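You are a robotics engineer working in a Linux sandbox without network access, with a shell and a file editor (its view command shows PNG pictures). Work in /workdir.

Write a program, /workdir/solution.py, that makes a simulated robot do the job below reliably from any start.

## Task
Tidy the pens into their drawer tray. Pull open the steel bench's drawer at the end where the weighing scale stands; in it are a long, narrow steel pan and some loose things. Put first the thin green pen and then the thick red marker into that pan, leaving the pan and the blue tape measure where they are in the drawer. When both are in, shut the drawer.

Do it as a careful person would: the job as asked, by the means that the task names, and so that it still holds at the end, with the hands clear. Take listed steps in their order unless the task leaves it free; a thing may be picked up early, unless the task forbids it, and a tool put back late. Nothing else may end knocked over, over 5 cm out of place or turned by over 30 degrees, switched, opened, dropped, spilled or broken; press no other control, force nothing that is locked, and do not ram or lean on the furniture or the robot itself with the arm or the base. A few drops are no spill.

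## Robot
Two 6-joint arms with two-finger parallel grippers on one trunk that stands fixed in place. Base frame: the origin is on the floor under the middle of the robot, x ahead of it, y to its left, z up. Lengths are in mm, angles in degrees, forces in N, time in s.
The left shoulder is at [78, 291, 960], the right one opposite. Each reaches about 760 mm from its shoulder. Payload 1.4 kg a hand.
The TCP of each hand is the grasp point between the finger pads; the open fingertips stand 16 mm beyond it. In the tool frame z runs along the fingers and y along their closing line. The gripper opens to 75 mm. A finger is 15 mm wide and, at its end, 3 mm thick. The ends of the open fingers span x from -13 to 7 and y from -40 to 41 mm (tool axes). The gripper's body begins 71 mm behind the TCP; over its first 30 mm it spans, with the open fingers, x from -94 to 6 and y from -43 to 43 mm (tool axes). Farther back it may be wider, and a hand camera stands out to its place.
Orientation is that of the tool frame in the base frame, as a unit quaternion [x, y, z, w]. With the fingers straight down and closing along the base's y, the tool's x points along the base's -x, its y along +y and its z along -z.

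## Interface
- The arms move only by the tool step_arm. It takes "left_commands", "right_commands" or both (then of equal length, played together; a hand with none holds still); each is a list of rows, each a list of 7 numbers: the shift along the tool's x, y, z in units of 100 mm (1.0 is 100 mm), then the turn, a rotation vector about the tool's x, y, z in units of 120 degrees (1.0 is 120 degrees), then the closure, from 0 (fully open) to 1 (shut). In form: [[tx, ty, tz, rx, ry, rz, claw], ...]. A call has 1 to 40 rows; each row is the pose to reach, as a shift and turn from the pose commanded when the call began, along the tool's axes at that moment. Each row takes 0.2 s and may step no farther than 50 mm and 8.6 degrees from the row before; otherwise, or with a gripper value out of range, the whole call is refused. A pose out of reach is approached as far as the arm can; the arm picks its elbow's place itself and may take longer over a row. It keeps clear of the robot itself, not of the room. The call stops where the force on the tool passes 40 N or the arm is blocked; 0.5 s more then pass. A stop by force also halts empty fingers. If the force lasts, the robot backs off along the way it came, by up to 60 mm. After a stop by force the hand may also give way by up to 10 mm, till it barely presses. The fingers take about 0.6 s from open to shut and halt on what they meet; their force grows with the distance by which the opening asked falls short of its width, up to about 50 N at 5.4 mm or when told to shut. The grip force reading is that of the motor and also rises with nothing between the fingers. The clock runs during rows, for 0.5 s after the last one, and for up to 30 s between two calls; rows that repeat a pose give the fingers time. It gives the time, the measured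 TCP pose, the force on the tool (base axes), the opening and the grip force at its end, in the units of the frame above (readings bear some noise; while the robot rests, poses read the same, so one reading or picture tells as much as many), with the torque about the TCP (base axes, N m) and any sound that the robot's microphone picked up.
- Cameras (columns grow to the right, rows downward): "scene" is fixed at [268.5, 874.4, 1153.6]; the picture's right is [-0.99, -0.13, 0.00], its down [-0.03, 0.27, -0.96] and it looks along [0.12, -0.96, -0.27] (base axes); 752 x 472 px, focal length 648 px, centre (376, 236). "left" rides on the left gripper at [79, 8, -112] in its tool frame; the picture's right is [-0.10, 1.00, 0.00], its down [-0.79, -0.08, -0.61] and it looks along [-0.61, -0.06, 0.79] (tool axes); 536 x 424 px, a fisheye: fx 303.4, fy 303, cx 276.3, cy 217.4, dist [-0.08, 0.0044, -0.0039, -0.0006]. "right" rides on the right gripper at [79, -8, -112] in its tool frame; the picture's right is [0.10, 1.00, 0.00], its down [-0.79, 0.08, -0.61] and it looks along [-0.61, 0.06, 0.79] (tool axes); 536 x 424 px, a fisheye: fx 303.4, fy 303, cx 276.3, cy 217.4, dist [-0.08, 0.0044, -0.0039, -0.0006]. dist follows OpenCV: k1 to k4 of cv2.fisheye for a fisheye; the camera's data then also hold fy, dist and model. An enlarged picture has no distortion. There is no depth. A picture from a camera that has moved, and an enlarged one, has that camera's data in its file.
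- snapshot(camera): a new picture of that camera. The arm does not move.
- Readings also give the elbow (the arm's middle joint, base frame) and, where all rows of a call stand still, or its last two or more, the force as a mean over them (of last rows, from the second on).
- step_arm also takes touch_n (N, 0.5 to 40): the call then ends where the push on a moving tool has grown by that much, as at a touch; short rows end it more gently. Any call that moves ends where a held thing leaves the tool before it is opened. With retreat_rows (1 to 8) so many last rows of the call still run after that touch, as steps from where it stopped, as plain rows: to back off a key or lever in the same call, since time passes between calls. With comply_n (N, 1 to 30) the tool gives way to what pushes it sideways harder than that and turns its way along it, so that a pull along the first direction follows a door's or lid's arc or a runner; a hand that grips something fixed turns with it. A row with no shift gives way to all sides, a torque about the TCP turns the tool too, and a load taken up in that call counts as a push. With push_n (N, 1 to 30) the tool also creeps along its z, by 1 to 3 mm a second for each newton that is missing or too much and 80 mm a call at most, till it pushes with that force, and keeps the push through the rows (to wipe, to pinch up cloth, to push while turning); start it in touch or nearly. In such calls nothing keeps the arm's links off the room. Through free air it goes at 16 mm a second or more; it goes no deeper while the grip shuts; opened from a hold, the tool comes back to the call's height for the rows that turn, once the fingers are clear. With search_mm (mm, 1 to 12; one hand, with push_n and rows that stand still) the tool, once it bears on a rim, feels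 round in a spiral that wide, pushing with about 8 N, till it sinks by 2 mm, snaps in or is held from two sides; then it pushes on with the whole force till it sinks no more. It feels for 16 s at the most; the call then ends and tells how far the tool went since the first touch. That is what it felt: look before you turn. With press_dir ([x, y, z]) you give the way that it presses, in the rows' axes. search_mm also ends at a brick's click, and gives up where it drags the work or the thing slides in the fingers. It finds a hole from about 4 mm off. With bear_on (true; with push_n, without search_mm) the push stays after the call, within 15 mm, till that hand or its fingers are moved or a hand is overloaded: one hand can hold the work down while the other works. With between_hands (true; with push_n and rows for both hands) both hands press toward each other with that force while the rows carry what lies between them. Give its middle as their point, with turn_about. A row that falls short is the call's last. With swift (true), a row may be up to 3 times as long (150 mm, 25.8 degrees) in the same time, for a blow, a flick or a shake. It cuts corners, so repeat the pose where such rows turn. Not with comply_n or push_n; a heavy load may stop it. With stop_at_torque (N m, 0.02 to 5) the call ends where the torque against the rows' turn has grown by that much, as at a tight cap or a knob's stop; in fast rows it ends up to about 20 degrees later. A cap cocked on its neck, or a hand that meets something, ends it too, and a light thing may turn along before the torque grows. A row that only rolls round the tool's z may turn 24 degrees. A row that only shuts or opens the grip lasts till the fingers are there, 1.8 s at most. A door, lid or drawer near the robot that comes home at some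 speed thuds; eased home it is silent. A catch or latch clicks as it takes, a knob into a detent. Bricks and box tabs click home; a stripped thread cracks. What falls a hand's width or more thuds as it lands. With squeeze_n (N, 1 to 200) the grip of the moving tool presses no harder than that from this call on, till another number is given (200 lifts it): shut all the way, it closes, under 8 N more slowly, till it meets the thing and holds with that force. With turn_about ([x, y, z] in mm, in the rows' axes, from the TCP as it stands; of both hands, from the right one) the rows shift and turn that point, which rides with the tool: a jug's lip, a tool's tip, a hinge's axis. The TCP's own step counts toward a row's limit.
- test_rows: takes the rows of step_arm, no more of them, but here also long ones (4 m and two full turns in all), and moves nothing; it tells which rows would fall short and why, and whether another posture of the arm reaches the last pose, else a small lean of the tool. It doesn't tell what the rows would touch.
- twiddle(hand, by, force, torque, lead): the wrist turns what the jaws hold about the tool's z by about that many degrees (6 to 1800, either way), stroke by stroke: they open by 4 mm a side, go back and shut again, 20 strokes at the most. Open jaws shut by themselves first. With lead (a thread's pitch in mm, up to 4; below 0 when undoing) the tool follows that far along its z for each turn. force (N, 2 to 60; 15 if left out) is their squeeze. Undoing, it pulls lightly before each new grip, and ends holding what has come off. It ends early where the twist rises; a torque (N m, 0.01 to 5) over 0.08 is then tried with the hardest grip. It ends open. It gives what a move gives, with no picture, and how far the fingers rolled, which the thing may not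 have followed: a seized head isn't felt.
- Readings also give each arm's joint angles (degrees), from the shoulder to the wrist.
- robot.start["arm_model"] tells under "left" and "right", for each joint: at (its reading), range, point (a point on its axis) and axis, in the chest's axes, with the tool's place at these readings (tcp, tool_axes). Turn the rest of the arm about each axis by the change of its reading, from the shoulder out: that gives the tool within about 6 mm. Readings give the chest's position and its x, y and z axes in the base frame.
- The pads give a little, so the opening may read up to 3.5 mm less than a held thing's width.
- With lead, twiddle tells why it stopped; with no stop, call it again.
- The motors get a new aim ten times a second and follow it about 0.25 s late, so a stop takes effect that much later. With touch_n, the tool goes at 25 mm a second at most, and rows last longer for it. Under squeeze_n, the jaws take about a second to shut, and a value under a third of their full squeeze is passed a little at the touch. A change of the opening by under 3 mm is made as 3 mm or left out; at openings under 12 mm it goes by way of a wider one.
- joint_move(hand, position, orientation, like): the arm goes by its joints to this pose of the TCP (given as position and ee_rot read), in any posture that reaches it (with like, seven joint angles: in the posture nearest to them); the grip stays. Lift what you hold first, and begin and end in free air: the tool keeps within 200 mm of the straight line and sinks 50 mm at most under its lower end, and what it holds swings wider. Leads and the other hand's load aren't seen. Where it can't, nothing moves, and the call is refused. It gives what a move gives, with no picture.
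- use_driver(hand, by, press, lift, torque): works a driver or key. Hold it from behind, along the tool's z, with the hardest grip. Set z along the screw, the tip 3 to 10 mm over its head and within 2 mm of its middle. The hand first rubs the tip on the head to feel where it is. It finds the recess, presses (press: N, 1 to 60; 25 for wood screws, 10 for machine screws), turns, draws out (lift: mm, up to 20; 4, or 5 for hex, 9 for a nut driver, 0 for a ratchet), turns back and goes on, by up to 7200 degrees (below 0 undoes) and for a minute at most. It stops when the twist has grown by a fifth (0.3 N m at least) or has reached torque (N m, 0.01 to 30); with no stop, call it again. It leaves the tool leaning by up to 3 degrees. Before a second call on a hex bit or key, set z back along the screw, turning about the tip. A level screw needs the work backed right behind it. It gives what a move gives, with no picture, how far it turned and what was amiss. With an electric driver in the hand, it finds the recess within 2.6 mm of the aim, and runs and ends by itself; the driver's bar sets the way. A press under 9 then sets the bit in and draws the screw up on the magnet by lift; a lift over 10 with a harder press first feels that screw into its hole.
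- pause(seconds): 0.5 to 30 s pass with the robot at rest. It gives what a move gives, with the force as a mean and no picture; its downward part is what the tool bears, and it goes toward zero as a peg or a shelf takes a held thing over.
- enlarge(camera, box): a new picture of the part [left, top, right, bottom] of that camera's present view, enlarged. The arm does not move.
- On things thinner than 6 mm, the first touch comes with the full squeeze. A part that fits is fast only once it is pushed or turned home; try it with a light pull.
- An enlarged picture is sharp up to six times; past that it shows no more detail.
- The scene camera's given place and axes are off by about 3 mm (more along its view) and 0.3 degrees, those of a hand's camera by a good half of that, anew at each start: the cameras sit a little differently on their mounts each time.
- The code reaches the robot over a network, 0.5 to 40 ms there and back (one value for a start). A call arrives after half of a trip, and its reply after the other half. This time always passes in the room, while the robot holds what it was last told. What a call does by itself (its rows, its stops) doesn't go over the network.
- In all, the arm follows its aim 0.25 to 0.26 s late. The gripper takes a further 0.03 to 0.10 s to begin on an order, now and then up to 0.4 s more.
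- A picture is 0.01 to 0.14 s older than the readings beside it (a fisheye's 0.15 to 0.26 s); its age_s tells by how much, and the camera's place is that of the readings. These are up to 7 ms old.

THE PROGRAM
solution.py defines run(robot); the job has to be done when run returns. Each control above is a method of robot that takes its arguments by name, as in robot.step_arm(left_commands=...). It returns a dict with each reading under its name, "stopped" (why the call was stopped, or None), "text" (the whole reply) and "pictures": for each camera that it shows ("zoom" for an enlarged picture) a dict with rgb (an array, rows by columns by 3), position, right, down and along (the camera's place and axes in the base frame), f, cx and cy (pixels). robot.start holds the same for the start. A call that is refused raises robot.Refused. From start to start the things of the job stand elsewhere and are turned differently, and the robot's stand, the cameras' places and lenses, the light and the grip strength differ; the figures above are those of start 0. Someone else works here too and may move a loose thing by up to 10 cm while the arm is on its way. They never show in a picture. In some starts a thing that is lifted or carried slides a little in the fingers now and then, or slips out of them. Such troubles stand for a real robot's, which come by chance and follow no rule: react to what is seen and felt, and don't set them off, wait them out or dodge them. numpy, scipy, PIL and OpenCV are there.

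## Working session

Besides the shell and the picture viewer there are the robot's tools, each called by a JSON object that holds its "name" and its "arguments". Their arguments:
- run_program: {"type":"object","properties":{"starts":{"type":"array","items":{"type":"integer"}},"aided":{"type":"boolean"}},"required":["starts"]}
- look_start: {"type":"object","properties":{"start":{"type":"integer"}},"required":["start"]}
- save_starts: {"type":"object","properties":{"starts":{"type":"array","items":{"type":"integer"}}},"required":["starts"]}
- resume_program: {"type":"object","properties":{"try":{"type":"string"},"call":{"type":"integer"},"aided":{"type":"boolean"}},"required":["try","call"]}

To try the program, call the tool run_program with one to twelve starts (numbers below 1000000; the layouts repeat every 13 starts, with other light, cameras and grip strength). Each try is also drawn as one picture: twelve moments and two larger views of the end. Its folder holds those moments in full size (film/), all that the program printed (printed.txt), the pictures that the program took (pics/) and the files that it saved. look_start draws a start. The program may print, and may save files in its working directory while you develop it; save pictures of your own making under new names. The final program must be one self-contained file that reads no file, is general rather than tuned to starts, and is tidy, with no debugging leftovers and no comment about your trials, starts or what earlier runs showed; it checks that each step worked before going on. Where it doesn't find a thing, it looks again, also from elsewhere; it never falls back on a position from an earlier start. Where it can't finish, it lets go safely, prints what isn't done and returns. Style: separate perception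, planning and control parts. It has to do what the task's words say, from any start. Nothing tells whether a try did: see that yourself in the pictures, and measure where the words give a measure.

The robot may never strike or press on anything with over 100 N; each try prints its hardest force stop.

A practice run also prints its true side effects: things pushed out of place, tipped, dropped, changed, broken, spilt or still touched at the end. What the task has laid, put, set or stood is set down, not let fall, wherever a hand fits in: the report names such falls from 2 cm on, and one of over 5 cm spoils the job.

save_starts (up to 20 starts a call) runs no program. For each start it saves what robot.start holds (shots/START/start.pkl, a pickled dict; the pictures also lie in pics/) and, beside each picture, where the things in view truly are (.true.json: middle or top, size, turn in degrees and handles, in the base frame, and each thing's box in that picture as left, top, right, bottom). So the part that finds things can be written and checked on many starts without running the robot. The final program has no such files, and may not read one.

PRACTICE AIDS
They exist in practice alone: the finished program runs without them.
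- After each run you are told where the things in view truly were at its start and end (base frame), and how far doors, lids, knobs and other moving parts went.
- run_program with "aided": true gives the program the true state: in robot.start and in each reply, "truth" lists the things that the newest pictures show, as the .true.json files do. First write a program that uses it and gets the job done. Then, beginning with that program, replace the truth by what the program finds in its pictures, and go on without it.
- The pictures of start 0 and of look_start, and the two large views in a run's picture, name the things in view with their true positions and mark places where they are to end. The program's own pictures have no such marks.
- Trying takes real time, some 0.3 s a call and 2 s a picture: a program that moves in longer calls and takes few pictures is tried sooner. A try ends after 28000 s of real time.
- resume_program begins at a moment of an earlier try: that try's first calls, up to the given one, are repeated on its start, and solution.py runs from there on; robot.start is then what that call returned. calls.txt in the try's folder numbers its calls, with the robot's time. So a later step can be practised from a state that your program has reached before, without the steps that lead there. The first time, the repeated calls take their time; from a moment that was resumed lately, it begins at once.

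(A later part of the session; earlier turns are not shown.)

```bash
cd /workdir && cat src/f_control.py src/g_job.py dev/tail.py
```

```text
# ======================================================================================
# Control
# ======================================================================================

class Body:
    """The robot's arms, grippers and cameras, in terms of what they read."""

    TURN_PER_ROW, ROWS_PER_CALL, SETTLING_ROWS = 6.0, 24, 2

    def __init__(self, robot):
        self.robot, self.reply = robot, robot.start
        self.closure = {side: 1 - self.gap(side) / FULL_GAP for side in SIDES}

    def reading(self, side):
        return Pose(np.array(self.reply[f"{side}_position"]), Rot.from_quat(self.reply[f"{side}_ee_rot"]).as_matrix())

    def gap(self, side):
        return self.reply[f"{side}_finger_gap"]

    def view(self, source):
        picture = self.robot.snapshot(camera=source)["pictures"][source]
        if source in SIDES:
            return View(source, picture, self.reading(source), self.gap(source))
        return View(source, picture, camera_pose(picture))

    def _send(self, side, steps, **options):
        rows = np.column_stack([steps, np.full(len(steps), np.clip(self.closure[side], 0, 1))])
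        try:
            self.reply = self.robot.step_arm(**{f"{side}_commands": rows.tolist()}, **options)
        except self.robot.Refused as refusal:
            raise Setback(f"a move was refused ({refusal})") from None
        if self.reply["stopped"]:
            raise Setback(f"the {side} arm stopped ({self.reply['stopped']})")

    def set_gap(self, side, gap, **options):
        self.closure[side] = 1 - gap / FULL_GAP
        self._send(side, np.zeros((2, 6)), **options)

    def follow(self, side, path, pace):
        """Moves the aim along closely spaced poses by at most `pace` a row, relative to the first of them.

        Starting from the read pose thus keeps the offset by which the aim holds the soft arm up.
        """
        changes = path[:-1].change_to(path[1:])
        effort = np.cumsum(np.maximum(np.linalg.norm(changes[:, :3], axis=1) / pace,
                                      np.linalg.norm(changes[:, 3:], axis=1) / self.TURN_PER_ROW))
        marks = 1 + np.searchsorted(effort, np.linspace(0, effort[-1], int(effort[-1]) + 2)[1:])
        marks = np.r_[marks, [marks[-1]] * self.SETTLING_ROWS]
        origin = path[0]
        for chunk in np.array_split(marks, 1 + len(marks) // self.ROWS_PER_CALL):
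            steps = origin.inverse().times(path[chunk])
            self._send(side, np.column_stack([steps.at / 100, rotation_vector(steps.axes) / 120]))
            origin = path[chunk[-1]]


class Pilot:
    """Moves the hands and takes pictures in the drawer's frame."""

    def __init__(self, robot):
        self.body, self.contents = Body(robot), Contents()
        self.arms = {side: Kinematics(robot.start, side) for side in SIDES}
        self.locator = Locator([600.0, 0.0])

    @property
    def planner(self):
        return Planner(self.arms, self.locator, self.contents)

    def tool(self, side):
        return self.locator.tool(side, self.body.reading(side))

    def look(self, source):
        """A located view, and how well the furniture fits it."""
        view = self.body.view(source)
        return view, self.locator.locate(view, self.contents.pan)

    def follow(self, side, path, pace):
        self.body.follow(side, self.locator.reading(side, path), pace)

    def shift(self, side, shift, pace):
        """Moves the aim by this much, and tells how far the hand came."""
        start = self.tool(side)
        self.follow(side, straight(start, start.shifted(shift)), pace)
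        return self.tool(side).at - start.at

    def go(self, side, goal, pace=20.0, within=None):
        """Goes straight to a pose; with `within`, makes up for a larger miss."""
        self.follow(side, straight(self.tool(side), goal), pace)
        if within and np.linalg.norm(self.tool(side).change_to(goal)) > within:
            self.follow(side, straight(self.tool(side), goal), pace)

    def travel(self, side, goal, grip=None):
        """Goes to a pose round whatever is in the way."""
        route = self.planner.route(side, self.tool(side), goal, self.body.gap(side), grip)
        self.follow(side, route, 20.0 if grip else 30.0)
        if np.linalg.norm(self.tool(side).at - goal.at) > 25:
            raise Setback(f"the {side} hand did not get where it was sent")

    def travel_in_base(self, side, reading):
        self.travel(side, self.locator.tool(side, reading))

    def rest(self, side):
        if np.linalg.norm(self.body.reading(side).at - resting_pose(side).at) > 30:
            self.travel_in_base(side, resting_pose(side))

    def make_way_for(self, side):
        self.rest("left" if side == "right" else "right")


# ======================================================================================
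# The job
# ======================================================================================

class DrawerWork:
    """Finds the drawer, pulls it out by its handle and pushes it shut, all with the right hand."""

    SIDE = "right"
    FULL_OPENING, NEAREST_HANDLE = 378.0, 255.0
    HANDLE_GAP = 44.0

    def __init__(self, pilot):
        self.pilot, self.body = pilot, pilot.body

    def find(self):
        self.pilot.make_way_for(self.SIDE)
        self.body.set_gap(self.SIDE, 0.0)
        views = [self.body.view("scene")]
        for reading in front_viewpoints():
            self.pilot.travel_in_base(self.SIDE, reading)
            views.insert(0, self.body.view(self.SIDE))
            locator = find_drawer(views)
            if locator:
                self.pilot.locator = locator
                return
        raise Setback("the drawer is not to be seen")

    def open(self):
        """Pulls with a flat hand while the handle is far, and with a steep one once it is near the robot."""
        if self.pilot.locator.opening < 20:
            self.find()
        try:
            for _ in range(4):
                handle_x = self.pilot.locator.handle[0]
                way_left = min(self.FULL_OPENING - self.pilot.locator.opening, handle_x - self.NEAREST_HANDLE)
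                if way_left < 35:
                    return
                pitch, distance = (40, min(way_left, handle_x - 390)) if handle_x > 470 else (70, way_left)
                self._take_handle(pitch)
                self._pull(distance)
            raise Setback("the drawer does not come out")
        finally:
            self._leave_handle()

    def _at_handle(self):
        return np.linalg.norm(self.pilot.tool(self.SIDE).at - handle_pose(55).at) < 40

    def _take_handle(self, pitch):
        self.body.set_gap(self.SIDE, self.HANDLE_GAP)
        if not self._at_handle():
            self.pilot.travel(self.SIDE, handle_pose(pitch, 110))
            self.pilot.look(self.SIDE)
            self.pilot.go(self.SIDE, handle_pose(pitch, 50))
            if self.pilot.look(self.SIDE)[1].handle_share < 0.35:
                raise Setback("the handle is not where it seemed to be")
        self.pilot.go(self.SIDE, handle_pose(pitch), 10)
        self.pilot.look(self.SIDE)
        self.pilot.go(self.SIDE, handle_pose(pitch), 10)
        self.body.set_gap(self.SIDE, 0.0, squeeze_n=200)
        if not HANDLE_RADIUS < self.body.gap(self.SIDE) < 3 * HANDLE_RADIUS:
            raise Setback("the fingers missed the handle")

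    def _pull(self, distance):
        start, doubt = self.pilot.tool(self.SIDE), 25.0
        try:
            came = -self.pilot.shift(self.SIDE, -distance * AHEAD, 10)[0]
            self.pilot.shift(self.SIDE, np.clip(distance - came, 0, 30) * AHEAD, 8)
            doubt = 3.0 if self.body.gap(self.SIDE) > HANDLE_RADIUS else doubt
        finally:
            self.pilot.locator.drawer_moved(start.at[0] - self.pilot.tool(self.SIDE).at[0], doubt)
        self.body.set_gap(self.SIDE, self.HANDLE_GAP)
        self.pilot.look(self.SIDE)

    def _leave_handle(self):
        self.body.set_gap(self.SIDE, self.HANDLE_GAP)
        if self._at_handle():
            self.pilot.shift(self.SIDE, -35 * self.pilot.tool(self.SIDE).axes[:, 2], 15)
            self.pilot.shift(self.SIDE, 80 * UP, 25)

    def shut(self):
        """Pushes the front with the shut fingertips, the last of the way in small steps till it stands."""
        locator = self.pilot.locator
        self.pilot.make_way_for(self.SIDE)
        self.body.set_gap(self.SIDE, 0.0)
        ready = pushing_poses(-20.0, locator.handle[0])
        self.pilot.travel(self.SIDE, ready.shifted(-70 * ready.axes[:, 2]))
        self.pilot.look(self.SIDE)
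        self.pilot.go(self.SIDE, ready, 15, within=4)
        try:
            self._push(max(locator.opening - 20, 0), 10)
            self.pilot.look(self.SIDE)
            self._push(max(locator.opening - 5, 0), 4)
            at_rest = 0
            for _ in range(10):
                at_rest = at_rest + 1 if self._push(6, 3) < 2.5 else 0
                if at_rest == 2:
                    break
        finally:
            self.pilot.shift(self.SIDE, -80 * AHEAD + 15 * UP, 12)
        locator.drawer_moved(0.0, 6.0)
        self.pilot.look(self.SIDE)
        if at_rest < 2 or locator.opening > 10:
            raise Setback("the drawer is not home")

    def _push(self, distance, pace):
        """Aims the fingertips so far beyond the front, from where they are; tells how far the drawer went."""
        locator = self.pilot.locator

        def advance():
            return self.pilot.tool(self.SIDE).place(FINGERTIP * UP)[0] - pushing_poses(0.0, 0).place(FINGERTIP * UP)[0]

        before = advance()
        try:
            self.pilot.follow(self.SIDE, pushing_poses(np.linspace(0, distance, 200) + min(before, 0) * np.linspace(1, 0, 200),
                                                       locator.handle[0]), pace)
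        finally:
            went = advance() - max(before, 0)
            locator.drawer_moved(-went, 1 + 0.02 * abs(went))
        return went


class PenWork:
    """Finds what is in the open drawer and moves the pens into the pan."""

    SQUEEZE, PRESS = 25.0, 4.0     # PRESS is how far below the floor the soft arm is aimed

    def __init__(self, pilot):
        self.pilot, self.body, self.contents = pilot, pilot.body, pilot.contents
        self.side = "right"
        self.unsure = set(PENS)

    def tidy(self, kinds):
        """Brings the first of these pens that is not in the pan there, till the pictures show all in it."""
        for _ in range(len(kinds) + 2):
            self._survey()
            outside = [kind for kind in kinds if not self.contents.lies_in_pan(self.contents.pens[kind])]
            if not outside:
                return
            self._move_into_pan(outside[0])
        raise Setback("a pen does not stay in the pan")

    def _use(self, side):
        self.pilot.make_way_for(side)
        self.side = side

    def _note(self, view, kinds):
        """Takes the poses of these pens from a view where it shows them well; gives the sightings."""
        colours, sightings = Colours(view, self.contents.pan), {}
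        if self.contents.tape is None:
            self.contents.tape = find_tape(colours)
        for kind in kinds:
            known = self.contents.pens.get(kind)
            sighting = sightings[kind] = find_pen(kind, colours, known)
            if sighting.score > 0.66 or (sighting.score > 0.36 and known is not None and (
                    is_near(sighting.pose, known, 15, 15)
                    or (self.contents.lies_in_pan(known) and self.contents.lies_in_pan(sighting.pose)))):
                self.contents.pens[kind] = sighting.pose
                self.unsure.discard(kind)
        return sightings

    def _survey(self):
        """Looks from one viewpoint after another, as long as the pan or a pen is in doubt."""
        sides = sorted(SIDES, key=lambda side: side != self.side)
        views, sightings = [], []
        for first, side, second in product((0, 2), sides, (0, 1)):
            if self.contents.pan is not None and not self.unsure:
                return
            self._use(side)
            self.body.set_gap(side, 0.0 if second else FULL_GAP)
            self.pilot.travel(side, self.pilot.planner.viewpoint(side, first + second))
            views.append(self.pilot.look(side)[0])
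            pan = find_pan(views, self.contents.pan)
            if len(views) > 1 and pan.score > 24 and pan.share > 0.42:
                self.contents.pan = pan.pose
            if self.contents.pan is not None:
                sightings += [self._note(view, PENS) for view in views[len(sightings):]]
        if self.contents.pan is None:
            raise Setback("the pan is not to be seen")
        for kind in list(self.unsure):
            best = max((seen[kind] for seen in sightings), key=lambda sighting: sighting.score)
            if best.score < 0.35:
                raise Setback(f"the {kind.name} is not to be seen")
            self.contents.pens[kind] = best.pose
            self.unsure.discard(kind)

    def _move_into_pan(self, kind):
        grip = self.pilot.planner.grip(kind)
        self._use(grip.side)
        self.body.set_gap(grip.side, grip.gap)
        self.pilot.travel(grip.side, grip.tool(HOVER))
        self._aim(grip)
        try:
            self._pick_up(grip)
            self._lay_down(self._carry(grip))
        except Setback:
            self.unsure.add(kind)
            self._put_back(grip)
            raise
        self.unsure.update(PENS)
        self._note(self.pilot.look(grip.side)[0], PENS)
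        self.unsure -= {other for other in PENS
                        if other is not kind and not self.contents.lies_in_pan(self.contents.pens[other])}

    def _aim(self, grip):
        """Looks at the pen from above the grip, and moves the grip to where it is seen."""
        kind = grip.kind
        sighting = self._note(self.pilot.look(grip.side)[0], [kind])[kind]
        if sighting.score < 0.36 and sighting.share > 0.6 or not is_near(sighting.pose, self.contents.pens[kind], 15, 15):
            self.unsure.add(kind)
        if kind in self.unsure or not is_near(self.contents.pens[kind], grip.pen, 12, 8):
            raise Setback(f"the {kind.name} is not where it was")
        grip.pen = self.contents.pens[kind]

    def _touch_down(self, visit, press):
        """Lowers the hand the last of the way, and tells how far above its goal it stands."""
        self.pilot.go(visit.side, visit.tool().shifted(-press * UP), 7)
        above = self.pilot.tool(visit.side).at[2] - visit.tool().at[2]
        if above > 2:
            above += self.pilot.shift(visit.side, -min(above + press / 2, 7) * UP, 4)[2]
        return above

    def _holds(self, grip):
        return self.body.closure[grip.side] == 1 and -4.5 < self.body.gap(grip.side) - 2 * grip.kind.radius < 4

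    def _pick_up(self, grip):
        side, name = grip.side, grip.kind.name
        self.pilot.go(side, grip.tool(LOW_HOVER), 15)
        self._aim(grip)
        self.pilot.go(side, grip.tool(LOW_HOVER - 8), 8, within=1.5)
        if self._touch_down(grip, self.PRESS) > grip.kind.radius + 4:
            raise Setback(f"the fingers do not get down beside the {name}")
        self.body.set_gap(side, 0.0, squeeze_n=self.SQUEEZE)
        if not self._holds(grip):
            raise Setback(f"the fingers missed the {name}")
        self.pilot.go(side, grip.tool(HOVER), 12)
        if not self._holds(grip):
            raise Setback(f"the {name} slipped out")

    def _carry(self, grip):
        """Brings the pen over the pan, looking whether that still is where it was; gives the place for it."""
        views, others = [], [kind for kind in PENS if kind is not grip.kind]
        for _ in range(4):
            lay, pan, pens = self.pilot.planner.lay(grip), self.contents.pan, dict(self.contents.pens)
            self.pilot.travel(grip.side, lay.tool(HOVER), grip)
            if not self._holds(grip):
                raise Setback(f"the {grip.kind.name} slipped out")
            views.append(self.pilot.look(grip.side)[0])
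            sighting = find_pan(views, pan)
            if sighting.share > 0.42:
                self.contents.pan = sighting.pose
            self._note(views[-1], others)
            if is_near(self.contents.pan, pan, 10, 5) and all(
                    is_near(self.contents.pens[kind], pens[kind], 10, 10) for kind in others):
                lay.pen = self.contents.pan.times(pan.inverse()).times(lay.pen)
                return lay
        raise Setback("the pan's place is not clear")

    def _lay_down(self, lay):
        try:
            self.pilot.go(lay.side, lay.tool(LOW_HOVER), 12, within=2.5)
            if self._touch_down(lay, self.PRESS / 2) > 14:
                raise Setback(f"the {lay.kind.name} does not get down into the pan")
            self.contents.pens[lay.kind] = pose_of(place_of(lay.pen), PAN_FLOOR + lay.kind.radius)
            self.body.set_gap(lay.side, lay.gap)
        finally:
            self.pilot.go(lay.side, lay.tool(HOVER), 12)

    def _put_back(self, grip):
        """After a setback: lays a pen that is still held where it came from, and brings the hand up."""
        if self._holds(grip):
            if not is_near(self.pilot.tool(grip.side), grip.tool(HOVER / 2), HOVER, 15):
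                self.pilot.travel(grip.side, grip.tool(HOVER), grip)
            self.pilot.go(grip.side, grip.tool(), 10)
        self.body.set_gap(grip.side, grip.gap)
        if is_near(self.pilot.tool(grip.side), grip.tool(HOVER / 2), HOVER, 15):
            self.pilot.go(grip.side, grip.tool(HOVER), 12)


def succeeds(step, attempts):
    for _ in range(attempts):
        try:
            step()
            return True
        except Setback as setback:
            print(f"Setback: {setback}")
    return False


def run(robot):
    pilot = Pilot(robot)
    drawer, pens = DrawerWork(pilot), PenWork(pilot)
    steps = [("open the drawer", drawer.open, 4),
             ("put the green pen in the pan", lambda: pens.tidy([PEN]), 8),
             ("put the red marker in the pan", lambda: pens.tidy([PEN, MARKER]), 8),
             ("shut the drawer", drawer.shut, 3)]
    while steps and succeeds(*steps[0][1:]):
        steps.pop(0)
    for side in SIDES:
        succeeds(lambda: pilot.rest(side), 2)
    print("Not done: " + "; ".join(name for name, *_ in steps) if steps else "Done.")


# ---- development logging (not part of the final program) ----
import pickle as _pickle
np.set_printoptions(precision=1, suppress=True, linewidth=220)
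_LOG, _LOOKS, _S = [], [], {}
class _Proxy:
    def __init__(s, r): s.r = r; s.start = r.start; s.Refused = r.Refused; _LOG.append(('start', r.start)); s.note(r.start)
    def note(s, o):
        for t in o.get('truth') or []: _S[t['name']] = t
    def __getattr__(s, n):
        def f(**kw):
            o = getattr(s.r, n)(**kw); _LOG.append((n + ':' + str(len(_LOG)), o)); s.note(o)
            odd = [k for k in o if 'reach' in k or 'sound' in k]
            if odd or o.get('stopped'): print('   !', len(_LOG) - 1, o.get('stopped'), [(k, o[k]) for k in odd])
            return o
        return f
def _true(name):
    if name not in _S or 'tool drawer' not in _S: return None
    t = _S[name]; return np.r_[(np.array(t['centre']) - _S['tool drawer']['handles'][0])[:2], t['yaw']]
def _wrap(cls, name, after):
    old = getattr(cls, name)
    def new(*a, **k):
        r = old(*a, **k); after(r, *a, **k); return r
    setattr(cls, name, new)
def _looked(r, p, source):
    v, f = r; d = _S.get('tool drawer'); err = p.locator._parts(source, p.locator.state)[1]
    print('%3d look %s sc %.0f %.2f %.2f op %.1f (true %s) yaw %.1f err %s at %s' % (len(_LOG) - 1, source, f.score, f.share, f.handle_share, p.locator.opening, d and d['now'], p.locator.state[2], err, v.tool.at))
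    _LOOKS.append(dict(call=len(_LOG) - 1, source=source, reading=(v.reading.at, v.reading.axes), tool=(v.tool.at, v.tool.axes), opening=v.opening, gap=p.body.gap(source) if source in SIDES else None,
                       pan=p.contents.pan and place_of(p.contents.pan), pens={}))
def _noted(r, w, view, kinds):
    for k, s in r.items():
        t = _true('pen' if k is PEN else 'marker pen')
        print('      %s %.2f seen %.2f %s true %s%s' % (k.name, s.score, s.share, s.pose and place_of(s.pose), t, ' unsure' if k in w.unsure else ''))
        for l in _LOOKS:
            if np.allclose(l['tool'][0], view.tool.at) and s.pose: l['pens'][k.name] = place_of(s.pose); l['pan'] = place_of(w.contents.pan)
def _moved(r, p, side, path, pace):
    o = p.body.reply
    print('%3d   move %s t %.0f to %s miss %s F %s gap %.1f' % (len(_LOG) - 1, side, o['t'], path.at[-1], path[-1].change_to(p.tool(side)), np.array(o[side + '_wrist_force']), p.body.gap(side)))
def _planned(v, P, *a):
    m = np.min([P._margins(v.side, v.tool(r)[None], v.gap, v.kind, v.held() if r >= 60 else None) for r in (0, 30, 60, HOVER)], axis=0)[:, 0]
    print('    plan %s %s pen %s along %.0f z %s gap %.0f margins %s' % (v.side, v.kind.name, place_of(v.pen), v.hand.at[0], (100 * v.hand.axes[:, 2]).round(), v.gap, m))
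_wrap(Pilot, 'look', _looked); _wrap(PenWork, '_note', _noted); _wrap(Pilot, 'follow', _moved)
_wrap(Planner, 'grip', _planned); _wrap(Planner, 'lay', _planned)
_wrap(Body, 'set_gap', lambda r, b, side, gap, **k: print('%3d   gap %s %.0f -> %.1f force %.0f' % (len(_LOG) - 1, side, gap, b.gap(side), b.reply[side + '_grasp_force'])))
_find_pan, _find_drawer, _run = find_pan, find_drawer, run
def find_pan(views, known=None):
    s = _find_pan(views, known); print('      pan %.0f %.2f %s true %s' % (s.score, s.share, place_of(s.pose), _true('small steel pan'))); return s
def find_drawer(views):
    l = _find_drawer(views); d = _S.get('tool drawer'); print('    drawer', l and l.handle, 'true', d and d['handles'][0]); return l
def run(robot):
    try: _run(_Proxy(robot))
    finally: _pickle.dump(_LOG, open('log.pkl', 'wb')); _pickle.dump(_LOOKS, open('looks.pkl', 'wb'))
```

```bash
cd /workdir && ls runs/008_start0 && cat runs/008_start0/printed.txt | cut -c1-230 | grep -v "gap right 44\|gap right 0 " | sed -n '1,45p'; echo ...; cat runs/008_start0/printed.txt | cut -c1-230 | tail -110
```

```text
calls.txt
film
film.png
log.pkl
looks.pkl
pics
printed.txt
solution.py
  1   move left t 3 to [-350.  430.  990.] miss [-2.6 -0.3 -0.8  0.1  0.1  0.3] F [-2.1 -2.1 -1.5] gap 75.0
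  4   move right t 7 to [-147.5  -70.   915. ] miss [ 0.7 -0.7  5.2  0.7 -0.2 -0.1] F [ 0.5 -0.4  2.3] gap 0.0
    drawer [633.2 -10.4] true [626.0, 0.0, 790.0]
  7   move right t 21 to [-82.  -40.  858.8] miss [-2.8 -0.5 -1.7 -0.4  0.6  0.1] F [-3.4 -2.8  1. ] gap 43.5
  8 look right sc 34 0.72 0.70 op -0.2 (true 0.0) yaw 0.1 err [-0.9  0.3  6.6  3.3 -2.6 -1.1] at [-84.3 -45.4 857.8]
  9   move right t 23 to [-36.  -40.  820.2] miss [ 0.5  2.5  2.7 -0.1 -0.5 -0.1] F [-2.4 -1.3  1.7] gap 43.5
 10 look right sc 48 0.77 0.78 op -0.1 (true 0.0) yaw 0.1 err [-2.1  1.1  6.9  3.4 -2.9 -0.8] at [-37.5 -36.  823.2]
 11   move right t 26 to [  2.3 -40.  788.1] miss [ 0.4 -0.2  1.9  0.2 -0.6 -0.2] F [-6.4 -4.2  0.7] gap 43.5
 12 look right sc 38 0.73 0.77 op -0.0 (true 0.0) yaw 0.1 err [ 0.5  0.1  3.5  3.1 -3.1 -1. ] at [  6.1 -42.1 786.6]
 13   move right t 27 to [  2.3 -40.  788.1] miss [ 1.1 -1.8 -4.6 -0.4  0.3 -0. ] F [-4.9 -2.8  1.6] gap 43.5
 16   move right t 35 to [-238.3  -40.8  785.6] miss [23.  -3.5  1.7 -0.3 -1.   0.3] F [16.9  1.6 -2. ] gap 11.4
 17   move right t 36 to [-192.4  -44.3  787.3] miss [-22.2  -0.   -0.9  -0.4   0.8  -0.4] F [-0.1 -4.1 -0.3] gap 11.4
 19 look right sc 47 0.72 0.80 op 221.7 (true 223.4) yaw 0.1 err [-1.   1.9  2.4  4.3 -2.4 -0.4] at [  3.  -43.1 783.3]
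 21   move right t 41 to [  1.  -40.  787.2] miss [-1.4  4.   2.5  0.7  0.   0.5] F [-2.2 -1.6  0.2] gap 44.4
 22 look right sc 37 0.66 0.67 op 219.5 (true 223.4) yaw 0.1 err [ 3.4  2.8 -6.5  4.1 -2.8 -1.2] at [  2.  -35.  780.7]
 23   move right t 43 to [  1.  -40.  787.2] miss [-0.7 -0.4 -6.2 -0.5  0.6 -0.4] F [-0.6  0.  -1.5] gap 44.4
 25   move right t 48 to [-151.8  -39.8  782. ] miss [38.5 -2.7  3.4 -1.  -6.6  0.2] F [16.4 -0.8 -3. ] gap 11.6
 26   move right t 50 to [-83.3 -42.5 785.4] miss [-28.8   1.3  -1.    0.4   3.6   0.1] F [ 1.2 -3.2  0.3] gap 11.4
 28 look right sc 25 0.65 0.52 op 335.5 (true 340.9) yaw 0.1 err [ 2.1  3.1 -8.   4.9 -1.5 -0.7] at [ -8.2 -41.7 778.8]
 30   move right t 55 to [  1.  -40.  787.2] miss [-4.4  0.5 -1.4  0.1  1.  -0.2] F [-0.3 -1.1 -0.2] gap 44.4
 31 look right sc 35 0.68 0.55 op 335.4 (true 340.9) yaw 0.2 err [ 1.8  3.4 -8.5  4.9 -1.4 -0.8] at [ -4.  -39.  785.3]
 32   move right t 56 to [  1.  -40.  787.2] miss [-0.4  1.6 -0.1 -0.   0.2 -0.2] F [-0.4  0.2 -0.6] gap 44.4
 34   move right t 59 to [-39.6 -38.7 787.9] miss [38.4 -0.6  0.2 -0.4 -6.1  0.3] F [17.4  2.  -3.5] gap 11.7
 35   move right t 61 to [ 28.7 -39.3 788.1] miss [-28.3   1.1  -0.1   0.3   2.9   0. ] F [ 0.4 -3.  -0.1] gap 11.7
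 37 look right sc 33 0.58 0.49 op 339.5 (true 341.0) yaw 0.2 err [-1.6  4.1 -9.5  4.7 -2.  -1.1] at [ -6.2 -38.3 785.2]
 39   move right t 65 to [  1.  -40.  787.2] miss [-4.3 -2.1 -3.2 -0.2  0.6 -0.2] F [ 0.1  0.1 -2.5] gap 43.9
 40 look right sc 40 0.73 0.63 op 337.6 (true 341.0) yaw 0.2 err [-0.1  4.2 -8.6  4.7 -1.7 -0.9] at [ -3.6 -42.  784.8]
 41   move right t 66 to [  1.  -40.  787.2] miss [-0.2  1.3  0.3  0.2  0.4 -0. ] F [-1.3 -0.6 -1.6] gap 43.9
 43   move right t 70 to [-35.8 -38.9 788.1] miss [34.3 -0.5  0.2 -0.3 -5.5  0.4] F [15.   1.5 -3.3] gap 11.7
 44   move right t 71 to [ 28.5 -39.4 788.3] miss [-27.1   0.7   0.    0.4   3.2  -0.1] F [ 0.9 -2.   0.2] gap 11.7
 46 look right sc 35 0.70 0.54 op 336.1 (true 341.0) yaw 0.2 err [ 1.4  4.2 -8.   4.9 -1.6 -0.8] at [ -4.3 -40.3 786.9]
 48   move right t 75 to [-16.4 -40.6 819.7] miss [ 0.  -1.8 -2.9 -0.2  0.4 -0.2] F [-0.3 -0.3 -1.7] gap 43.9
 49   move right t 77 to [-16.4 -42.4 896.8] miss [-0.7 -0.9 -1.1  0.   0.   0. ] F [ 0.7 -0.9 -1.7] gap 43.9
Setback: the drawer does not come out
 51   move right t 79 to [-36.6 -40.  890.5] miss [ 1.7  5.3  4.2  1.1 -0.  -0. ] F [2.6 3.8 0.2] gap 43.9
 52 look right sc 41 0.72 0.53 op 336.4 (true 341.0) yaw 0.2 err [ -0.7   4.6 -10.4   4.6  -1.7  -1.2] at [-37.2 -33.8 892.4]
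 53   move right t 81 to [-16.1 -40.  834.2] miss [-1.5  0.4  6.6  0.4 -0.5 -0. ] F [-1.3 -0.1  1.7] gap 43.9
 54 look right sc 52 0.75 0.52 op 337.0 (true 341.0) yaw 0.2 err [-1.3  5.  -9.2  4.3 -2.2 -1. ] at [-17.9 -38.9 841.9]
 55   move right t 84 to [  1.  -40.  787.2] miss [ 1.   0.5 -0.3 -0.4 -0.8  0.1] F [-0.1  0.2  2.7] gap 43.9
 56 look right sc 46 0.79 0.74 op 338.3 (true 341.0) yaw 0.2 err [-0.6  3.7 -8.2  4.6 -2.  -0.8] at [  4.2 -41.  787.9]
 57   move right t 85 to [  1.  -40.  787.2] miss [ 0.2 -0.9 -0.8  0.2  0.3  0.1] F [-2.1 -0.3  1.7] gap 43.9
 59   move right t 88 to [-39.3 -40.8 786.6] miss [38.  -0.8  0.6 -0.8 -6.2 -0.1] F [16.2  0.9 -1.9] gap 11.7
 60   move right t 90 to [ 28.7 -41.5 787.2] miss [-27.5   1.   -0.2   0.3   3.1  -0.1] F [ 0.3 -2.4  0.9] gap 11.7
 62 look right sc 29 0.64 0.51 op 338.2 (true 341.1) yaw 0.2 err [-0.   3.6 -8.2  4.8 -1.7 -0.8] at [ -7.9 -41.7 783.3]
 64   move right t 94 to [  1.  -40.  787.2] miss [-4.5 -1.3 -1.8 -0.   0.7 -0.3] F [-1.8 -3.1  0.8] gap 43.9
...
131   gap right 44 -> 43.9 force 0
132 look right sc 30 0.61 0.50 op 332.2 (true 341.4) yaw 0.2 err [ 4.8  3.6 -7.9  4.7 -1.8 -0.8] at [ -7.8 -39.5 785.8]
133   gap right 44 -> 43.9 force 0
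134   move right t 176 to [-20.  -39.5 818.5] miss [-0.8 -3.9 -4.1 -0.7  0.6 -0.4] F [ 1.1  1.1 -3.1] gap 43.9
135   move right t 178 to [-20.9 -43.4 894.4] miss [ 0.5 -0.1 -0.2 -0.   0.2  0.2] F [ 0.7  0.2 -0.8] gap 43.9
Setback: the drawer does not come out
136   gap right 44 -> 43.9 force 0
137   move right t 180 to [-36.6 -40.  890.5] miss [ 0.5  2.4  2.3  0.4 -0.1 -0.1] F [1.5 3.2 1. ] gap 43.9
138 look right sc 43 0.73 0.55 op 335.8 (true 341.4) yaw 0.3 err [  0.2   4.2 -10.3   4.3  -2.   -1.3] at [-37.7 -36.8 890.5]
139   move right t 182 to [-16.1 -40.  834.2] miss [-1.3  3.6  6.5  0.8 -1.  -0. ] F [-1.2  0.7  2. ] gap 43.9
140 look right sc 51 0.76 0.53 op 334.9 (true 341.4) yaw 0.3 err [ 1.1  5.  -9.   4.3 -2.1 -0.9] at [-17.2 -35.5 841.9]
141   move right t 185 to [  1.  -40.  787.2] miss [ 0.2 -0.3  0.1 -0.1 -0.   0.2] F [-1.   0.7  2.6] gap 43.9
142 look right sc 46 0.78 0.75 op 336.4 (true 341.4) yaw 0.3 err [ 1.6  3.6 -8.2  4.6 -1.9 -0.9] at [  3.4 -41.8 788.1]
143   move right t 186 to [  1.  -40.  787.2] miss [-0.6 -2.  -2.1 -0.1  0.6  0. ] F [-0.1 -3.1  1.9] gap 43.9
144   gap right 0 -> 11.7 force 50
145   move right t 189 to [-43.5 -42.4 784.2] miss [38.5 -1.7  0.  -1.  -6.6 -0.3] F [17.5  0.4 -3. ] gap 11.6
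146   move right t 191 to [ 25.  -44.  784.2] miss [-28.3   1.1  -0.9   0.5   3.2   0. ] F [ 0.7 -2.4 -0.1] gap 11.6
147   gap right 44 -> 44.5 force 0
148 look right sc 29 0.65 0.53 op 343.4 (true 347.0) yaw 0.3 err [ 1.4  2.6 -8.5  5.  -1.4 -1.1] at [ -5.5 -42.6 779.8]
149   gap right 44 -> 44.5 force 0
150   move right t 195 to [-17.1 -42.7 812.8] miss [-2.  -5.3 -5.8 -1.2  0.9 -0.1] F [ 0.5 -1.4 -2.4] gap 44.5
151   move right t 197 to [-19.2 -48.  887. ] miss [ 0.3 -0.8  0.6  0.   0.   0. ] F [ 1. -1. -2.] gap 44.5
152   gap right 75 -> 74.5 force 0
153   move right t 202 to [ 151. -130.  908.] miss [-0.4  1.4  5.7  0.7 -0.7  0.1] F [-6.6 -2.8 -2. ] gap 74.5
154 look right sc 24 0.49 0.00 op 341.9 (true 347.0) yaw 0.3 err [-2.9  2.9 -1.5  2.3 -4.4 -1.8] at [ 143.9 -128.1  920.7]
      pan 28 0.67 [143.5 -87.2  90.1] true [ 164. -100.  -90.]
155   gap right 0 -> 0.0 force 38
156   move right t 208 to [ 162.7 -149.7  903. ] miss [-0.3  0.5 -0.1 -0.3  0.  -0.5] F [-10.4  -2.9  -3.1] gap 0.0
157 look right sc 57 0.83 0.57 op 355.7 (true 347.0) yaw 0.3 err [  9.4  -3.3 -10.8   1.5  -3.8  -2. ] at [ 188.5 -155.6  893.6]
      pan 42 0.56 [164.2 -97.7  90.1] true [ 164. -100.  -90.]
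      green pen 0.90 seen 1.00 [195.5 146.9  65.2] true [213. 129.  65.]
      red marker 0.27 seen 0.53 [ 94.1 131.3 -59.9] true [119. 113. -65.] unsure
      green pen 0.60 seen 0.63 [214.7 134.5  64.3] true [213. 129.  65.]
      red marker 0.21 seen 0.42 [117.2 120.5 -64.5] true [119. 113. -65.] unsure
158   move right t 214 to [ -20.8 -422.8  979.2] miss [ 1.7 -1.7 -7.   0.4  1.1  0. ] F [-0.1 -0.8 -1.6] gap 0.0
159   gap left 75 -> 75.0 force 0
160   move left t 218 to [151. 130. 943.] miss [ 1.5 -0.6  4.4 -0.7 -0.8 -0.4] F [-7.3  2.5 -2.5] gap 75.0
161 look left sc 67 0.82 0.41 op 349.9 (true 347.0) yaw 0.3 err [ 1.2  1.1  3.4  1.9  4.8 -0.9] at [148.7 130.9 950.8]
      pan 51 0.77 [ 164.3 -100.    90. ] true [ 164. -100.  -90.]
      green pen 0.94 seen 1.00 [211.9 129.9  65.3] true [213. 129.  65.]
      red marker 0.93 seen 1.00 [119.8 112.8 -65.9] true [119. 113. -65.]
    plan left green pen pen [211.9 129.9  65.3] along -14 z [ 19.   6. -98.] gap 37 margins [55.3 31.  29.  24.5]
162   gap left 37 -> 37.1 force 0
163   move left t 228 to [206.6 115.7 848. ] miss [-0.8  1.   4.2 -0.1  0.2 -0.3] F [-0.3 -0.5  2.2] gap 37.1
164 look left sc 24 0.77 0.00 op 350.3 (true 347.0) yaw 0.3 err [-0.3  0.3 -4.5  1.6  4.6 -0.8] at [204.3 116.1 844.3]
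      green pen 0.97 seen 1.00 [210.6 130.8  65.3] true [213. 129.  65.]
165   move left t 230 to [205.5 117.7 781. ] miss [ 1.  -0.1 -0.2 -0.1 -0.   0.2] F [0.  0.1 2.1] gap 37.1
166 look left sc 17 0.90 0.00 op 349.3 (true 347.0) yaw 0.3 err [ 0.7  0.7 -4.5  1.5  5.  -0.3] at [207.1 118.  780.8]
      green pen 0.97 seen 1.00 [211.4 131.8  64.8] true [213. 129.  65.]
167   move left t 232 to [206.2 118.8 773. ] miss [-1.2  0.6 -0.9  0.4  0.1  0.7] F [-2.6  1.3  1.2] gap 37.1
168   move left t 233 to [206.2 118.8 773. ] miss [-1.8  0.9 -2.4  0.4  0.3  0.1] F [-4.   1.9  0.6] gap 37.1
169   move left t 234 to [206.3 119.1 749. ] miss [ 2.1 -0.8  2.7  0.1 -0.4 -0.2] F [1.1 0.5 1. ] gap 37.1
170   gap left 0 -> 8.8 force 29
171   move left t 239 to [206.1 117.7 848. ] miss [ -4.    2.9 -14.7   0.7   1.5  -0.5] F [-0.4  0.  -2.3] gap 8.8
    plan left green pen pen [183.9 -95.2 -91.6] along -14 z [ 19.   6. -98.] gap 21 margins [22.1 27.8 30.9 18.1]
173   move left t 247 to [165.2 -66.9 851.3] miss [ 3.8  1.1  3.1  0.4 -0.2  1. ] F [ 2.4 -1.9 -1.5] gap 8.8
174 look left sc 33 0.86 0.00 op 357.0 (true 347.0) yaw 0.2 err [ 6.8 10.6 -9.9  4.1  2.5  0.3] at [182.8 -55.5 849.1]
      pan 31 0.62 [ 164.6 -101.5   91. ] true [ 164. -100.  -90.]
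      red marker 0.00 seen 0.00 [119.7 112.8 -65.9] true [119. 113. -65.]
175   move left t 251 to [176.4 -78.3 784.3] miss [ 2.6 -2.5 14.2 -1.1 -1.3 -0.5] F [-0.4  1.1  0.8] gap 8.8
176   move left t 252 to [176.4 -78.3 784.3] miss [-0.9 -0.5  0.1  0.  -0.2 -0.5] F [-3.6  4.5  1. ] gap 8.8
177   move left t 254 to [181.2 -82.5 754.3] miss [-1.8 -0.1  1.1  0.2  0.2  0.1] F [-2.6  3.8  1.3] gap 8.8
178   gap left 21 -> 20.7 force 0
179   move left t 258 to [165.1 -68.1 851.3] miss [ -1.2   3.5 -19.5   1.3   1.3   0.4] F [ 0.6 -2.1 -2.1] gap 20.7
180 look left sc 29 0.87 0.00 op 359.1 (true 347.0) yaw 0.2 err [ 5.9  9.3 -9.9  4.3  2.7  0.2] at [165.4 -65.8 831.9]
      green pen 0.95 seen 1.00 [ 182.  -100.6  -90.1] true [180. -95. -91.]
      red marker 0.00 seen 0.00 [119.7 112.8 -65.9] true [119. 113. -65.] unsure
    plan left red marker pen [119.8 112.8 -65.9] along 3 z [ 13. -25. -96.] gap 43 margins [34.8 13.7 28.3 27.4]
181   gap left 43 -> 42.8 force 0
182   move left t 265 to [140.2 132.3 849.7] miss [ 0.2 -1.4  2.5 -0.4 -0.1  0.2] F [ 5.6 -2.9 -0.4] gap 42.8
183 look left sc 35 0.91 0.00 op 353.3 (true 347.0) yaw 0.2 err [ 2.9  5.1 -3.   1.4  4.3 -0.7] at [131.9 127.1 859.1]
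      red marker 0.93 seen 1.00 [120.4 114.  -65.7] true [119. 113. -65.]
184   move left t 268 to [128.9 118.8 782.7] miss [ 2.5 -2.7  9.4 -1.2 -0.6 -0.1] F [-1.2  1.1  1.2] gap 42.8
185 look left sc 28 0.83 0.00 op 352.2 (true 347.0) yaw 0.2 err [ 2.7  4.6 -3.1  2.1  4.1 -1. ] at [130.3 115.6 792. ]
      red marker 0.94 seen 1.00 [120.2 112.5 -66.5] true [119. 113. -65.]
186   move left t 270 to [127.3 115.5 774.7] miss [-1.   0.9 -0.6  0.1  0.1  0.1] F [-2.5  2.4  2.1] gap 42.8
187   move left t 271 to [123.7 111.1 750.7] miss [ 2.4 -0.9  2.3 -0.1 -0.4 -0.2] F [1.7 1.  4.5] gap 42.7
188   gap left 0 -> 16.0 force 23
189   move left t 276 to [140.5 132.  849.7] miss [ -5.1  -0.3 -12.2   1.    1.3  -0. ] F [-1.  -0.6 -2.3] gap 16.0
    plan left red marker pen [152.7 -86.3 -92.1] along 3 z [ 13. -25. -96.] gap 28 margins [11.5 15.7 18.2 12.8]
190   move left t 280 to [146.1 -67.2 857.5] miss [ 1.9  1.9 13.7 -0.9 -0.5  0.7] F [-5.1  5.8 -0.6] gap 16.0
191 look left sc 29 0.83 0.00 op 353.3 (true 347.0) yaw 0.1 err [ 9.1  6.4 -7.8  3.8  3.3  0.1] at [157.  -62.9 866.4]
      pan 24 0.77 [ 165.5 -104.1   91.3] true [ 164. -100.  -90.]
      green pen 0.93 seen 1.00 [ 182.  -102.   -89.8] true [180. -95. -91.]
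192   move left t 283 to [151.  -84.4 790.5] miss [ 4.7  0.2  3.6 -0.1 -0.8 -0.4] F [-0.8  1.3  1.5] gap 16.0
193   move left t 285 to [151.  -84.4 790.5] miss [ 0.7 -1.4  0.1 -0.1 -0.4 -0.5] F [0.5 0.1 1.2] gap 16.0
194   move left t 286 to [152.7 -90.5 760.5] miss [-2.6  3.6  1.1  0.8  0.5  0.2] F [-4.3  6.8  1.6] gap 16.0
195   gap left 28 -> 28.1 force 0
196   move left t 290 to [147.  -69.9 857.5] miss [ -4.3  -0.5 -17.6   1.2   1.1   0.6] F [-3.2  1.3 -2.6] gap 28.1
197 look left sc 27 0.76 0.00 op 352.6 (true 347.0) yaw 0.1 err [ 8.1  6.2 -9.6  4.   2.8 -0.2] at [141.  -70.6 838.1]
      green pen 0.95 seen 1.00 [ 182.5 -101.5  -89.7] true [180. -95. -91.]
      red marker 0.85 seen 1.00 [150.5 -84.9 -90.7] true [149. -78. -92.]
198   move left t 296 to [-19.2 448.  980.4] miss [ 3.8  2.5 -2.1 -1.  -0.7 -0.6] F [-2.7 -1.3 -2.3] gap 28.1
199   gap right 0 -> 0.0 force 38
200   move right t 302 to [-19.4 -40.  892.9] miss [-2.6 -3.5  3.7 -0.2  0.1 -0.3] F [ 0.3 -4.1 -0.8] gap 0.0
201 look right sc 39 0.73 0.36 op 345.1 (true 347.0) yaw 0.1 err [-8.9  3.6 -9.   4.4 -1.6 -1.3] at [-50.5 -33.2 901.3]
202   move right t 305 to [ 13.5 -40.  831.1] miss [ 2.8  7.   5.2  1.  -0.7  0.6] F [-1.9  1.1  2.7] gap 0.0
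203   move right t 306 to [ 13.5 -40.  831.1] miss [-0.2 -0.1 -1.3 -0.3 -0.2  0.3] F [-1.9  0.4  1.2] gap 0.0
205   move right t 315 to [353.5 -40.  826.9] miss [-46.5  -1.4 -32.9  -6.1   9.5   0.9] F [-22.2  -4.2   6. ] gap 0.0
206 look right sc 41 0.73 0.42 op 64.3 (true 64.7) yaw 0.2 err [ 0.1 -4.5 -1.9  3.2 -1.3 -0.3] at [ 35.7 -50.8 801. ]
   ! 207 None [('right hand out of reach, approached as far as the arm can', 'row 14 (row 14: the arm is stretched; short by 3.0 mm and 0.0 degrees)')]
207   move right t 318 to [ 87.7 -40.  826.9] miss [ -3.7  -3.8 -13.5  -8.8  10.8   1.2] F [-20.6   1.    8.6] gap 0.0
   ! 208 None [('right hand out of reach, approached as far as the arm can', 'row 2 (row 2: the arm is stretched; short by 4.0 mm and 0.0 degrees)')]
208   move right t 319 to [ 34.4 -40.  826.9] miss [  1.5  -3.7 -13.4  -8.8  10.6   1.4] F [-18.9   1.7   9.3] gap 0.0
   ! 209 None [('right hand out of reach, approached as far as the arm can', 'row 3 (row 3: the arm is stretched; short by 4.0 mm and 0.0 degrees)')]
209   move right t 320 to [ 34.4 -40.  826.9] miss [  1.1  -5.  -13.9  -8.9  11.2   1.4] F [-18.1   3.7   9.6] gap 0.0
210   move right t 323 to [-44. -45. 828.] miss [ 51.4 -12.2  -8.8   6.5 -10.   -0. ] F [ 4.7  3.  -0.8] gap 0.0
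211 look right sc 34 0.78 0.57 op 2.8 (true -0.0) yaw 0.3 err [-4.1 -5.6  4.8  3.  -2.7 -0.4] at [-11.3 -58.6 825.9]
213   move right t 329 to [-383.4 -423.9  994.8] miss [-5.4  3.  -0.5  0.3 -1.  -0.4] F [-2.8  3.2 -2.3] gap 0.0
Done.
```

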